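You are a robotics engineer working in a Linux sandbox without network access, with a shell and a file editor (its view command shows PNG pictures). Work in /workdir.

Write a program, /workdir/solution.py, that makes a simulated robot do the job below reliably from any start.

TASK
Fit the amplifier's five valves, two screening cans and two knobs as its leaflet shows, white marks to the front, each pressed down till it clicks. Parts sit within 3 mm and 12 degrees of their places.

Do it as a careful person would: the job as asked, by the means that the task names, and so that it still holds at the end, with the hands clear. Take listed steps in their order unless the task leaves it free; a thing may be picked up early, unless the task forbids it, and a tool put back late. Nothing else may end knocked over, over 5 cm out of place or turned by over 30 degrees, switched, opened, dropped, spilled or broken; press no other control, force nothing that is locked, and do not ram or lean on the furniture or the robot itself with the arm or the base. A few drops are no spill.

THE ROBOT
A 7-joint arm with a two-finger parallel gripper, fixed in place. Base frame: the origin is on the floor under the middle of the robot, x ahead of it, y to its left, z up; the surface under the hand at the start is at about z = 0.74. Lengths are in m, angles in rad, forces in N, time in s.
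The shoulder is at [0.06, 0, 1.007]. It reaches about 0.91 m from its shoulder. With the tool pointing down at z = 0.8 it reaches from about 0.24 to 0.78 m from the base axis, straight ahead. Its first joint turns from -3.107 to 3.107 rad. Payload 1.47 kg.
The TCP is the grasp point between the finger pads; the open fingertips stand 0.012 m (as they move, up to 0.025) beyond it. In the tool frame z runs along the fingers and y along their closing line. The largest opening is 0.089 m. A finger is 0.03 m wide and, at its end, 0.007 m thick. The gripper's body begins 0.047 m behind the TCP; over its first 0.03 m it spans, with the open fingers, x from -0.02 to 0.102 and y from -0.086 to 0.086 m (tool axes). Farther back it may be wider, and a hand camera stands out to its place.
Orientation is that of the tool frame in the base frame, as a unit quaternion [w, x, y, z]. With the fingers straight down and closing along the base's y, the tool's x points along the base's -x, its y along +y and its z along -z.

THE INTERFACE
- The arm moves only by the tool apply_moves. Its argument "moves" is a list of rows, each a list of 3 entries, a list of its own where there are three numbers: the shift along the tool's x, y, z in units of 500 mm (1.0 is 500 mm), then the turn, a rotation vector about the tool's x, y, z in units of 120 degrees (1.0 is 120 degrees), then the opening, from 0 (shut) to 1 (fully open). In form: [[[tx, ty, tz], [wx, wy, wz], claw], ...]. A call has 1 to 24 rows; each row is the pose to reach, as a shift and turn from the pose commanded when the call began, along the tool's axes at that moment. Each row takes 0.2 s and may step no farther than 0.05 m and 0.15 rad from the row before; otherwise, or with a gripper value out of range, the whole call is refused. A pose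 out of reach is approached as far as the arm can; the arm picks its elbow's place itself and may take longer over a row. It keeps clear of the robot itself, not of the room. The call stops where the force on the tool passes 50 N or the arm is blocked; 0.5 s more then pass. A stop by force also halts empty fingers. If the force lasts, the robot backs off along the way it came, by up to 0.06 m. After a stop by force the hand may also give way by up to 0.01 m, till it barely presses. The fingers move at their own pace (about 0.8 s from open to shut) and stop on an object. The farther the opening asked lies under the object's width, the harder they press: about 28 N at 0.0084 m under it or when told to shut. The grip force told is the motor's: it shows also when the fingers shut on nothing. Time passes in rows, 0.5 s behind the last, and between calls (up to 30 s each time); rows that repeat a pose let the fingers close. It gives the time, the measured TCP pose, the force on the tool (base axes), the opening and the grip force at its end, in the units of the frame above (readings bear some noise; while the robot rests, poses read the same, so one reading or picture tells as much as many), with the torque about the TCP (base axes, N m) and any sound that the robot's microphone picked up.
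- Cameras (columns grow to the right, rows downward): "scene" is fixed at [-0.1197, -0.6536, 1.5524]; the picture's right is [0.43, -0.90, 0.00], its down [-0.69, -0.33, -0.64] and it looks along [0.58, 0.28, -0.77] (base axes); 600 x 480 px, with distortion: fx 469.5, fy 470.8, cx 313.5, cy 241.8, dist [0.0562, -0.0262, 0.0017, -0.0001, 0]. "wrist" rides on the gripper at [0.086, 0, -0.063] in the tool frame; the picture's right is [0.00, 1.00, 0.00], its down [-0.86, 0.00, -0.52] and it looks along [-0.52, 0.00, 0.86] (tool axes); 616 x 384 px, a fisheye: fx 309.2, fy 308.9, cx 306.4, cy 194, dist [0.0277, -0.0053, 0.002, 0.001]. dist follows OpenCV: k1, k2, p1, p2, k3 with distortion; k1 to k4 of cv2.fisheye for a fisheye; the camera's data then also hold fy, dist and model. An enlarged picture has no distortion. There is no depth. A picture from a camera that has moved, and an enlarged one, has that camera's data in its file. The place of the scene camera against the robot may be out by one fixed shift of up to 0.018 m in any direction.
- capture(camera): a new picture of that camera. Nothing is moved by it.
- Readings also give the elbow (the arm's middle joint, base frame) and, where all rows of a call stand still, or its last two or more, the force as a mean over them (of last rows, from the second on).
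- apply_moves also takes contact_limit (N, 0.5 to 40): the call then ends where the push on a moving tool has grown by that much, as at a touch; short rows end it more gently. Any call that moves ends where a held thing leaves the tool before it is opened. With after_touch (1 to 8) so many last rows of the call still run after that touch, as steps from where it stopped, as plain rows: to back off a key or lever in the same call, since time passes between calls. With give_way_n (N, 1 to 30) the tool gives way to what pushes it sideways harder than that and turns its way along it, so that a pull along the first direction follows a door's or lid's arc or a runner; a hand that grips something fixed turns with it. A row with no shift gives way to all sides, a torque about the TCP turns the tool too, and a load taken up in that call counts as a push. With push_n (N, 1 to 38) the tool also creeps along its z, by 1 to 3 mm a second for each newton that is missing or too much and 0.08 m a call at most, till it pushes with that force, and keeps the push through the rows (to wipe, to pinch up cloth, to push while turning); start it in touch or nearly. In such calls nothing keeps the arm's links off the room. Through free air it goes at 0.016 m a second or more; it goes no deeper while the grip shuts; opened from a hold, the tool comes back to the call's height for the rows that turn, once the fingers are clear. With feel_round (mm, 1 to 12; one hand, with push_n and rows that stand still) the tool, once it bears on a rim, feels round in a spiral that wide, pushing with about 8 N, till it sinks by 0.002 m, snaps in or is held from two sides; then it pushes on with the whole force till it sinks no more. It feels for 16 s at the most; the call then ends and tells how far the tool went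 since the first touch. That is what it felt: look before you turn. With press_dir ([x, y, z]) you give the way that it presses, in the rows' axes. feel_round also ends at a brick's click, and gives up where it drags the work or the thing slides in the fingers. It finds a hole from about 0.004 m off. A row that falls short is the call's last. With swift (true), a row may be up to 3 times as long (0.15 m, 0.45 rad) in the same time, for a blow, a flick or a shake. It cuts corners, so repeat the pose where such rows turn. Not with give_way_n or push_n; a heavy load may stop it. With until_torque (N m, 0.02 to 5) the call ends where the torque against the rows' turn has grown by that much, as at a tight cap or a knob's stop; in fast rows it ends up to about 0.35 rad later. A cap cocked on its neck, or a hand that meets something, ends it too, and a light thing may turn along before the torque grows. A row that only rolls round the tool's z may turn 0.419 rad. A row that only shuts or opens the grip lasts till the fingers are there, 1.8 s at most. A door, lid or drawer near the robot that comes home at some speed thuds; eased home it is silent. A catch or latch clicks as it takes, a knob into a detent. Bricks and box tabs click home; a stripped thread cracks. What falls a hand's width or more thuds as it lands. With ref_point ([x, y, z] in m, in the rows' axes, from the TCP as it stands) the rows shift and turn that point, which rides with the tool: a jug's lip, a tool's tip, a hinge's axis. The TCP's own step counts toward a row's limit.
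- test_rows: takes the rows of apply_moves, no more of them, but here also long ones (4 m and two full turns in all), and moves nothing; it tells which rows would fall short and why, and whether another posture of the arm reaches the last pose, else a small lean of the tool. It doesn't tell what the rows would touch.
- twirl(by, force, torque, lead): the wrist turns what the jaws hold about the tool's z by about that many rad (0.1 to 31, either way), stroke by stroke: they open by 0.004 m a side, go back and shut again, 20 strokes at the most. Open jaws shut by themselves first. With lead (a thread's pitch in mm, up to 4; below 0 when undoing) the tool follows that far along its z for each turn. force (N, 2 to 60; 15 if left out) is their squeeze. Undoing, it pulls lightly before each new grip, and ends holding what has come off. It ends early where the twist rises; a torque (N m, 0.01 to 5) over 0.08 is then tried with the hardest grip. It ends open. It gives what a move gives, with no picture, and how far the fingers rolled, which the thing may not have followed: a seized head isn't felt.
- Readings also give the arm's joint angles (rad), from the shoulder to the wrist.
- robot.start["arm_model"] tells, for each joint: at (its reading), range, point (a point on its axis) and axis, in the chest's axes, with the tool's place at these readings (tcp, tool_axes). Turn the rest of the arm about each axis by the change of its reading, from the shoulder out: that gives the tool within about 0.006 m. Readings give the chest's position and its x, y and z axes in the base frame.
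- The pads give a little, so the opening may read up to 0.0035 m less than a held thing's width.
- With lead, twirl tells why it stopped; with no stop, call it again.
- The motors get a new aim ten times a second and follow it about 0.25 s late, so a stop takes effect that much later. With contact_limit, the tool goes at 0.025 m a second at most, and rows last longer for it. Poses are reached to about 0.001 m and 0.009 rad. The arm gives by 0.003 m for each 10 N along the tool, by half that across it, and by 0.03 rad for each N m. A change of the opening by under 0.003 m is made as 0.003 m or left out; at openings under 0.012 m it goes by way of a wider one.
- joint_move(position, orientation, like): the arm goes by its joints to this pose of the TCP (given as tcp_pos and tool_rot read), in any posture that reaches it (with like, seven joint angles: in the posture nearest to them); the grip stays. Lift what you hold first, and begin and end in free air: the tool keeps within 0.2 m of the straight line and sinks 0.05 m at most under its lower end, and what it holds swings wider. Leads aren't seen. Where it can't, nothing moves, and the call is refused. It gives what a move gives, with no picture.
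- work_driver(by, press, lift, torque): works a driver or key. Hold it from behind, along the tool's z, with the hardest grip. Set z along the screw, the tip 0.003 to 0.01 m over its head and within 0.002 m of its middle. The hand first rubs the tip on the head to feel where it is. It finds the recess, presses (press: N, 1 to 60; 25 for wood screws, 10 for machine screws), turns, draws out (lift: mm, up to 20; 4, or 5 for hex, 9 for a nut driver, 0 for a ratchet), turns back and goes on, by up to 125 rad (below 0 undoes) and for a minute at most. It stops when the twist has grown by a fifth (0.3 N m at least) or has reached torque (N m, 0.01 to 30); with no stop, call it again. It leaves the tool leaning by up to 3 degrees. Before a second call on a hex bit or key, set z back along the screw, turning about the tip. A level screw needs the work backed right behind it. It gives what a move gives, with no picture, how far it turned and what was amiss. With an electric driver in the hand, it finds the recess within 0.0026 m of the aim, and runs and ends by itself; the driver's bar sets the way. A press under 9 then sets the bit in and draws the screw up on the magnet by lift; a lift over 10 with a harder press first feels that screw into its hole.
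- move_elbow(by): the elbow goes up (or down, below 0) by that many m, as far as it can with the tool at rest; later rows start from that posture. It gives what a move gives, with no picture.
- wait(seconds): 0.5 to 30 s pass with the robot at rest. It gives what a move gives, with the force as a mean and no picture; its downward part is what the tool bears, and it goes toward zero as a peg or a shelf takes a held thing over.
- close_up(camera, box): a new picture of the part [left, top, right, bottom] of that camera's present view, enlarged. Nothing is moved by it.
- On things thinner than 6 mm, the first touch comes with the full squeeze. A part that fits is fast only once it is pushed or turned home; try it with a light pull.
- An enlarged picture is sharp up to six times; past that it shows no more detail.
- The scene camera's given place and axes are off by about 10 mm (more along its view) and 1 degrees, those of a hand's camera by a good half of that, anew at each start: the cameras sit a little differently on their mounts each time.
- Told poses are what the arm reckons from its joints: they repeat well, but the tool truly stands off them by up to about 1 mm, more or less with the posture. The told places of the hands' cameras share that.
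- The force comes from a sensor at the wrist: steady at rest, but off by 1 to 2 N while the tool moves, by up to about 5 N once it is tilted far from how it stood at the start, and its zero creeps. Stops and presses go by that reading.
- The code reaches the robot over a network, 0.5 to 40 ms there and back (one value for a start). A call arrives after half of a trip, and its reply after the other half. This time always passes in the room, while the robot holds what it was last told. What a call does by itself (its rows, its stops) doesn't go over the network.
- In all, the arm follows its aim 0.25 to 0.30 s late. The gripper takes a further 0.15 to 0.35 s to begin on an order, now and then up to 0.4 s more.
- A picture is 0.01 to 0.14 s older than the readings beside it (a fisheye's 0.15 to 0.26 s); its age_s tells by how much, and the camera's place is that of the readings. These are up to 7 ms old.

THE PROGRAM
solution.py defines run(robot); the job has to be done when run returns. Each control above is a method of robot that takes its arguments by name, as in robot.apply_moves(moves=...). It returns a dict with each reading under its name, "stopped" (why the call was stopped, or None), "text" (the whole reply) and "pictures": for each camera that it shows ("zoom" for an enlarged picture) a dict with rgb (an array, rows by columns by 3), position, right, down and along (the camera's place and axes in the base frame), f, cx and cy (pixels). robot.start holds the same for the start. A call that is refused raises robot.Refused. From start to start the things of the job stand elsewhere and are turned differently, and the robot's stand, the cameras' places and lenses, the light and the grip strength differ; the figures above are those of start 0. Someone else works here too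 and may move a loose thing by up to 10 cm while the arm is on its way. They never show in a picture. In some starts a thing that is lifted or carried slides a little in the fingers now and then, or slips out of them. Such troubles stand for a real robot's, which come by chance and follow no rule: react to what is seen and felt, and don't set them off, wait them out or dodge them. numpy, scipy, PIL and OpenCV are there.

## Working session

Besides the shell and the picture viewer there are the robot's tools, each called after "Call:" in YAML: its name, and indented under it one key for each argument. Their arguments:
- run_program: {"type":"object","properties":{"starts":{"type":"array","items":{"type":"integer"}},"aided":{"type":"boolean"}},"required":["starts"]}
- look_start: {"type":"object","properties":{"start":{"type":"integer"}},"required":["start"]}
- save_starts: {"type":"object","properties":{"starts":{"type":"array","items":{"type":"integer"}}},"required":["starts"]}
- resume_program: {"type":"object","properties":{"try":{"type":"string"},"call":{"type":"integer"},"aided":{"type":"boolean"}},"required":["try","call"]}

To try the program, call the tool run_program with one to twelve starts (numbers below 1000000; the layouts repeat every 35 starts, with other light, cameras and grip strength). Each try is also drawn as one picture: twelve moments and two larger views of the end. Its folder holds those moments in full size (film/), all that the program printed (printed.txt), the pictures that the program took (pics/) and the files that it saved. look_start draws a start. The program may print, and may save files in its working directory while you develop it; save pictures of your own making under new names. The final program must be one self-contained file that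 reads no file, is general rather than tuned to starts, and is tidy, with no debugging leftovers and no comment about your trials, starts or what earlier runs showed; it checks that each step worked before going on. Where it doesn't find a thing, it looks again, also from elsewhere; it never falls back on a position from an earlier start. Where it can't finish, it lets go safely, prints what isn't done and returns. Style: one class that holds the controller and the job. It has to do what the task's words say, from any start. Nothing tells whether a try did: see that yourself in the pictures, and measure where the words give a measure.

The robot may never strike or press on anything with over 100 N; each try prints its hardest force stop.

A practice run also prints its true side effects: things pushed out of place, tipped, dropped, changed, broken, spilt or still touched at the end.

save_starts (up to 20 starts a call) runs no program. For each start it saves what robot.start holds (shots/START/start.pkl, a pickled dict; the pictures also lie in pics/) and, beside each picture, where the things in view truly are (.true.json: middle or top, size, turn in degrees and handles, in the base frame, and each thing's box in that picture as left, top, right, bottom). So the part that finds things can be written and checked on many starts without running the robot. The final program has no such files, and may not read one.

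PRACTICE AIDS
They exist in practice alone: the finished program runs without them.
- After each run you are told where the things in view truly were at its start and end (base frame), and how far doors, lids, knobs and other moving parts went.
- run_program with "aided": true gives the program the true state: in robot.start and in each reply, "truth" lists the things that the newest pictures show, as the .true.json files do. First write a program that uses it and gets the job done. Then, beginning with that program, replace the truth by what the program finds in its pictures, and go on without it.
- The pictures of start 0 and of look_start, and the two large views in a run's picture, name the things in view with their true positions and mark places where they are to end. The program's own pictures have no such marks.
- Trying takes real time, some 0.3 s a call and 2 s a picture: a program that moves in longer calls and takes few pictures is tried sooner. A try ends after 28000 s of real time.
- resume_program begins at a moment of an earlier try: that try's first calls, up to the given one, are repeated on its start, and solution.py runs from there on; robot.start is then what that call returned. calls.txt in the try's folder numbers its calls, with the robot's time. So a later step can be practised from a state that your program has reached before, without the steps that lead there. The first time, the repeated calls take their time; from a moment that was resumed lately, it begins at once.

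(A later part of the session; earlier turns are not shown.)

Call:
run_program:
  starts: [126,127,128,129,130,131,132]

```text
start 126: the program ran to its end; ended at 805 s after 556 calls; force stops 0; side effects: none; picture: runs/042_start126/film.png
truly, at the start (base frame, m): brown based valve middle [0.711, 0.062, 0.798], turned -69.0 degrees; black based valve middle [0.636, 0.06, 0.796], turned -39.0 degrees; black based valve middle [0.598, -0.393, 0.796], turned -139.0 degrees; red valve middle [0.523, -0.395, 0.784], turned -54.0 degrees; red valve middle [0.561, 0.058, 0.784], turned -124.0 degrees; screening can middle [0.672, 0.188, 0.78], turned -74.0 degrees; screening can middle [0.61, -0.506, 0.76], turned -95.0 degrees; pointer knob middle [0.449, 0.029, 0.749], turned -111.0 degrees; pointer knob middle [0.532, -0.504, 0.749], turned -15.0 degrees
truly, at the end (base frame, m): brown based valve middle [0.656, -0.17, 0.838], turned -90.0 degrees; black based valve middle [0.588, -0.13, 0.836], turned -90.0 degrees; black based valve middle [0.588, -0.21, 0.836], turned -90.0 degrees; red valve middle [0.588, -0.29, 0.824], turned -89.0 degrees; red valve middle [0.588, -0.05, 0.824], turned -90.0 degrees; screening can middle [0.588, -0.05, 0.826], turned 134.0 degrees; screening can middle [0.588, -0.29, 0.826], turned 30.0 degrees; pointer knob middle [0.531, -0.09, 0.799], turned -91.0 degrees; pointer knob middle [0.531, -0.25, 0.799], turned -90.0 degrees; amplifier chassis middle [0.6, -0.17, 0.792], turned -90.0 degrees; short valve rack middle [0.561, -0.394, 0.751], turned -89.0 degrees; amplifier leaflet middle [0.863, -0.209, 0.873], turned -89.0 degrees; long valve rack middle [0.636, 0.06, 0.751], turned -89.0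 degrees
All parts are fitted.

start 127: the program ran to its end; ended at 746 s after 498 calls; force stops 0; side effects: none; picture: runs/042_start127/film.png
truly, at the start (base frame, m): brown based valve middle [0.65, 0.125, 0.798], turned -64.0 degrees; black based valve middle [0.575, 0.116, 0.796], turned -34.0 degrees; black based valve middle [0.617, -0.36, 0.796], turned -145.0 degrees; red valve middle [0.543, -0.353, 0.784], turned -60.0 degrees; red valve middle [0.501, 0.108, 0.784], turned -119.0 degrees; screening can middle [0.619, 0.204, 0.78], turned -76.0 degrees; screening can middle [0.629, -0.504, 0.76], turned -66.0 degrees; pointer knob middle [0.399, 0.155, 0.749], turned -82.0 degrees; pointer knob middle [0.473, -0.483, 0.749], turned -154.0 degrees; short valve rack middle [0.58, -0.357, 0.751], turned -95.0 degrees; amplifier chassis middle [0.6, -0.12, 0.792], turned -90.0 degrees
truly, at the end (base frame, m): brown based valve middle [0.656, -0.12, 0.838], turned -90.0 degrees; black based valve middle [0.588, -0.08, 0.836], turned -90.0 degrees; black based valve middle [0.588, -0.16, 0.836], turned -90.0 degrees; red valve middle [0.588, -0.24, 0.824], turned -90.0 degrees; red valve middle [0.588, 0.0, 0.824], turned -89.0 degrees; screening can middle [0.588, 0.0, 0.826], turned 134.0 degrees; screening can middle [0.588, -0.24, 0.826], turned 32.0 degrees; pointer knob middle [0.531, -0.04, 0.799], turned -90.0 degrees; pointer knob middle [0.531, -0.2, 0.799], turned -90.0 degrees; amplifier chassis middle [0.6, -0.12, 0.792], turned -90.0 degrees; short valve rack middle [0.58, -0.357, 0.751], turned -95.0 degrees; long valve rack middle [0.575, 0.116, 0.751], turned -84.0 degrees; amplifier leaflet middle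 [0.916, -0.13, 0.873], turned -90.0 degrees
All parts are fitted.

start 128: the program ran to its end; ended at 680 s after 470 calls; force stops 0; side effects: none; picture: runs/042_start128/film.png
truly, at the start (base frame, m): brown based valve middle [0.745, 0.072, 0.798], turned -65.0 degrees; black based valve middle [0.67, 0.065, 0.796], turned -35.0 degrees; black based valve middle [0.551, -0.396, 0.796], turned -140.0 degrees; red valve middle [0.476, -0.396, 0.784], turned -55.0 degrees; red valve middle [0.595, 0.058, 0.784], turned -120.0 degrees; screening can middle [0.648, 0.199, 0.78], turned -122.0 degrees; screening can middle [0.708, -0.452, 0.78], turned -64.0 degrees; pointer knob middle [0.467, 0.035, 0.749], turned -153.0 degrees; pointer knob middle [0.576, -0.482, 0.749], turned -169.0 degrees; short valve rack middle [0.513, -0.396, 0.751], turned -90.0 degrees; amplifier chassis middle [0.65, -0.17, 0.792], turned -90.0 degrees
truly, at the end (base frame, m): brown based valve middle [0.706, -0.17, 0.838], turned -91.0 degrees; black based valve middle [0.638, -0.13, 0.836], turned -90.0 degrees; black based valve middle [0.638, -0.21, 0.836], turned -90.0 degrees; red valve middle [0.638, -0.29, 0.824], turned -90.0 degrees; red valve middle [0.638, -0.05, 0.824], turned -90.0 degrees; screening can middle [0.638, -0.05, 0.826], turned 88.0 degrees; screening can middle [0.638, -0.29, 0.826], turned 4.0 degrees; pointer knob middle [0.581, -0.09, 0.799], turned -93.0 degrees; pointer knob middle [0.581, -0.25, 0.799], turned -90.0 degrees; amplifier chassis middle [0.65, -0.17, 0.792], turned -90.0 degrees; short valve rack middle [0.513, -0.396, 0.751], turned -90.0 degrees; amplifier leaflet middle [0.904, -0.236, 0.873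], turned -91.0 degrees; long valve rack middle [0.67, 0.065, 0.751], turned -85.0 degrees
All parts are fitted.

start 129: the program ran to its end; ended at 653 s after 466 calls; force stops 0; side effects: none; picture: runs/042_start129/film.png
truly, at the start (base frame, m): brown based valve middle [0.695, 0.069, 0.798], turned -71.0 degrees; black based valve middle [0.62, 0.07, 0.796], turned -41.0 degrees; black based valve middle [0.638, -0.395, 0.796], turned -139.0 degrees; red valve middle [0.563, -0.395, 0.784], turned -54.0 degrees; red valve middle [0.545, 0.071, 0.784], turned -126.0 degrees; screening can middle [0.584, 0.154, 0.78], turned -118.0 degrees; screening can middle [0.587, -0.532, 0.78], turned -106.0 degrees; pointer knob middle [0.457, 0.132, 0.749], turned -148.0 degrees; pointer knob middle [0.394, -0.403, 0.749], turned -43.0 degrees; amplifier chassis middle [0.6, -0.17, 0.792], turned -90.0 degrees; short valve rack middle [0.6, -0.395, 0.751], turned -89.0 degrees
truly, at the end (base frame, m): brown based valve middle [0.656, -0.17, 0.838], turned -90.0 degrees; black based valve middle [0.588, -0.13, 0.836], turned -90.0 degrees; black based valve middle [0.588, -0.21, 0.836], turned -90.0 degrees; red valve middle [0.588, -0.29, 0.824], turned -90.0 degrees; red valve middle [0.588, -0.05, 0.824], turned -90.0 degrees; screening can middle [0.588, -0.05, 0.826], turned 92.0 degrees; screening can middle [0.588, -0.29, 0.826], turned 118.0 degrees; pointer knob middle [0.531, -0.09, 0.799], turned -91.0 degrees; pointer knob middle [0.531, -0.25, 0.799], turned -91.0 degrees; amplifier chassis middle [0.6, -0.17, 0.792], turned -90.0 degrees; short valve rack middle [0.6, -0.395, 0.751], turned -89.0 degrees; amplifier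 leaflet middle [0.886, -0.148, 0.873], turned -96.0 degrees; long valve rack middle [0.62, 0.07, 0.751], turned -91.0 degrees
All parts are fitted.

start 130: the program ran to its end; ended at 1160 s after 709 calls; force stops 0; side effects: none; picture: runs/042_start130/film.png
truly, at the start (base frame, m): brown based valve middle [0.595, 0.158, 0.798], turned -77.0 degrees; black based valve middle [0.521, 0.167, 0.796], turned -47.0 degrees; black based valve middle [0.65, -0.305, 0.796], turned -145.0 degrees; red valve middle [0.575, -0.299, 0.784], turned -60.0 degrees; red valve middle [0.446, 0.175, 0.784], turned -132.0 degrees; screening can middle [0.677, 0.285, 0.78], turned -89.0 degrees; screening can middle [0.631, -0.399, 0.76], turned -146.0 degrees; pointer knob middle [0.54, 0.276, 0.749], turned -179.0 degrees; pointer knob middle [0.451, -0.342, 0.749], turned -43.0 degrees; long valve rack middle [0.521, 0.167, 0.751], turned -97.0 degrees
truly, at the end (base frame, m): brown based valve middle [0.656, -0.07, 0.838], turned -90.0 degrees; black based valve middle [0.588, -0.03, 0.836], turned -90.0 degrees; black based valve middle [0.588, -0.11, 0.836], turned -90.0 degrees; red valve middle [0.588, -0.19, 0.824], turned -89.0 degrees; screening can middle [0.588, 0.05, 0.826], turned 124.0 degrees; screening can middle [0.588, -0.19, 0.826], turned -116.0 degrees; pointer knob middle [0.531, 0.01, 0.799], turned -92.0 degrees; pointer knob middle [0.531, -0.15, 0.799], turned -91.0 degrees; amplifier chassis middle [0.6, -0.07, 0.792], turned -90.0 degrees; short valve rack middle [0.612, -0.302, 0.751], turned -95.0 degrees; long valve rack middle [0.521, 0.167, 0.751], turned -97.0 degrees; amplifier leaflet middle [0.851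, 0.011, 0.873], turned -90.0 degrees
Setback: the screening can was not where it had been.
Setback: the knob slipped out of the fingers.
Setback: the knob slipped out of the fingers.
All parts are fitted.

start 131: the program ran to its end; ended at 676 s after 480 calls; force stops 0; side effects: none; picture: runs/042_start131/film.png
truly, at the start (base frame, m): brown based valve middle [0.588, 0.509, 0.798], turned -71.0 degrees; black based valve middle [0.513, 0.51, 0.796], turned -41.0 degrees; black based valve middle [0.735, 0.003, 0.796], turned -148.0 degrees; red valve middle [0.661, 0.014, 0.784], turned -63.0 degrees; red valve middle [0.438, 0.511, 0.784], turned -126.0 degrees; screening can middle [0.586, 0.618, 0.78], turned -99.0 degrees; screening can middle [0.463, 0.03, 0.78], turned -53.0 degrees; pointer knob middle [0.361, 0.567, 0.749], turned 177.0 degrees; pointer knob middle [0.522, -0.101, 0.749], turned -9.0 degrees; short valve rack middle [0.698, 0.009, 0.751], turned -98.0 degrees
truly, at the end (base frame, m): brown based valve middle [0.656, 0.28, 0.838], turned -90.0 degrees; black based valve middle [0.588, 0.32, 0.836], turned -90.0 degrees; black based valve middle [0.588, 0.24, 0.836], turned -91.0 degrees; red valve middle [0.588, 0.16, 0.824], turned -89.0 degrees; red valve middle [0.588, 0.4, 0.824], turned -90.0 degrees; screening can middle [0.588, 0.4, 0.826], turned 164.0 degrees; screening can middle [0.588, 0.16, 0.826], turned 155.0 degrees; pointer knob middle [0.531, 0.36, 0.799], turned -90.0 degrees; pointer knob middle [0.531, 0.2, 0.799], turned -90.0 degrees; amplifier chassis middle [0.6, 0.28, 0.792], turned -90.0 degrees; short valve rack middle [0.698, 0.009, 0.751], turned -98.0 degrees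; long valve rack middle [0.513, 0.51, 0.751], turned -91.0 degrees; amplifier leaflet middle [0.903, 0.242, 0.873], turned -90.0 degrees
All parts are fitted.

start 132: the program ran to its end; ended at 697 s after 487 calls; force stops 0; side effects: none; picture: runs/042_start132/film.png
truly, at the start (base frame, m): brown based valve middle [0.666, 0.156, 0.798], turned -70.0 degrees; black based valve middle [0.591, 0.156, 0.796], turned -40.0 degrees; black based valve middle [0.609, -0.295, 0.796], turned -141.0 degrees; red valve middle [0.534, -0.294, 0.784], turned -56.0 degrees; red valve middle [0.516, 0.156, 0.784], turned -125.0 degrees; screening can middle [0.625, 0.273, 0.76], turned -41.0 degrees; screening can middle [0.568, -0.387, 0.78], turned -77.0 degrees; pointer knob middle [0.366, 0.197, 0.749], turned -169.0 degrees; pointer knob middle [0.39, -0.309, 0.749], turned -52.0 degrees; long valve rack middle [0.591, 0.156, 0.751], turned -90.0 degrees
truly, at the end (base frame, m): brown based valve middle [0.656, -0.07, 0.838], turned -90.0 degrees; black based valve middle [0.588, -0.03, 0.836], turned -90.0 degrees; black based valve middle [0.588, -0.11, 0.836], turned -89.0 degrees; red valve middle [0.588, -0.19, 0.824], turned -90.0 degrees; red valve middle [0.588, 0.05, 0.824], turned -90.0 degrees; screening can middle [0.588, 0.05, 0.826], turned 31.0 degrees; screening can middle [0.588, -0.19, 0.826], turned 132.0 degrees; pointer knob middle [0.531, 0.01, 0.799], turned -90.0 degrees; pointer knob middle [0.531, -0.15, 0.799], turned -90.0 degrees; amplifier chassis middle [0.6, -0.07, 0.792], turned -90.0 degrees; short valve rack middle [0.571, -0.295, 0.751], turned -91.0 degrees; amplifier leaflet middle [0.866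, -0.085, 0.873], turned -92.0 degrees; long valve rack middle [0.591, 0.156, 0.751], turned -90.0 degrees
All parts are fitted.
```

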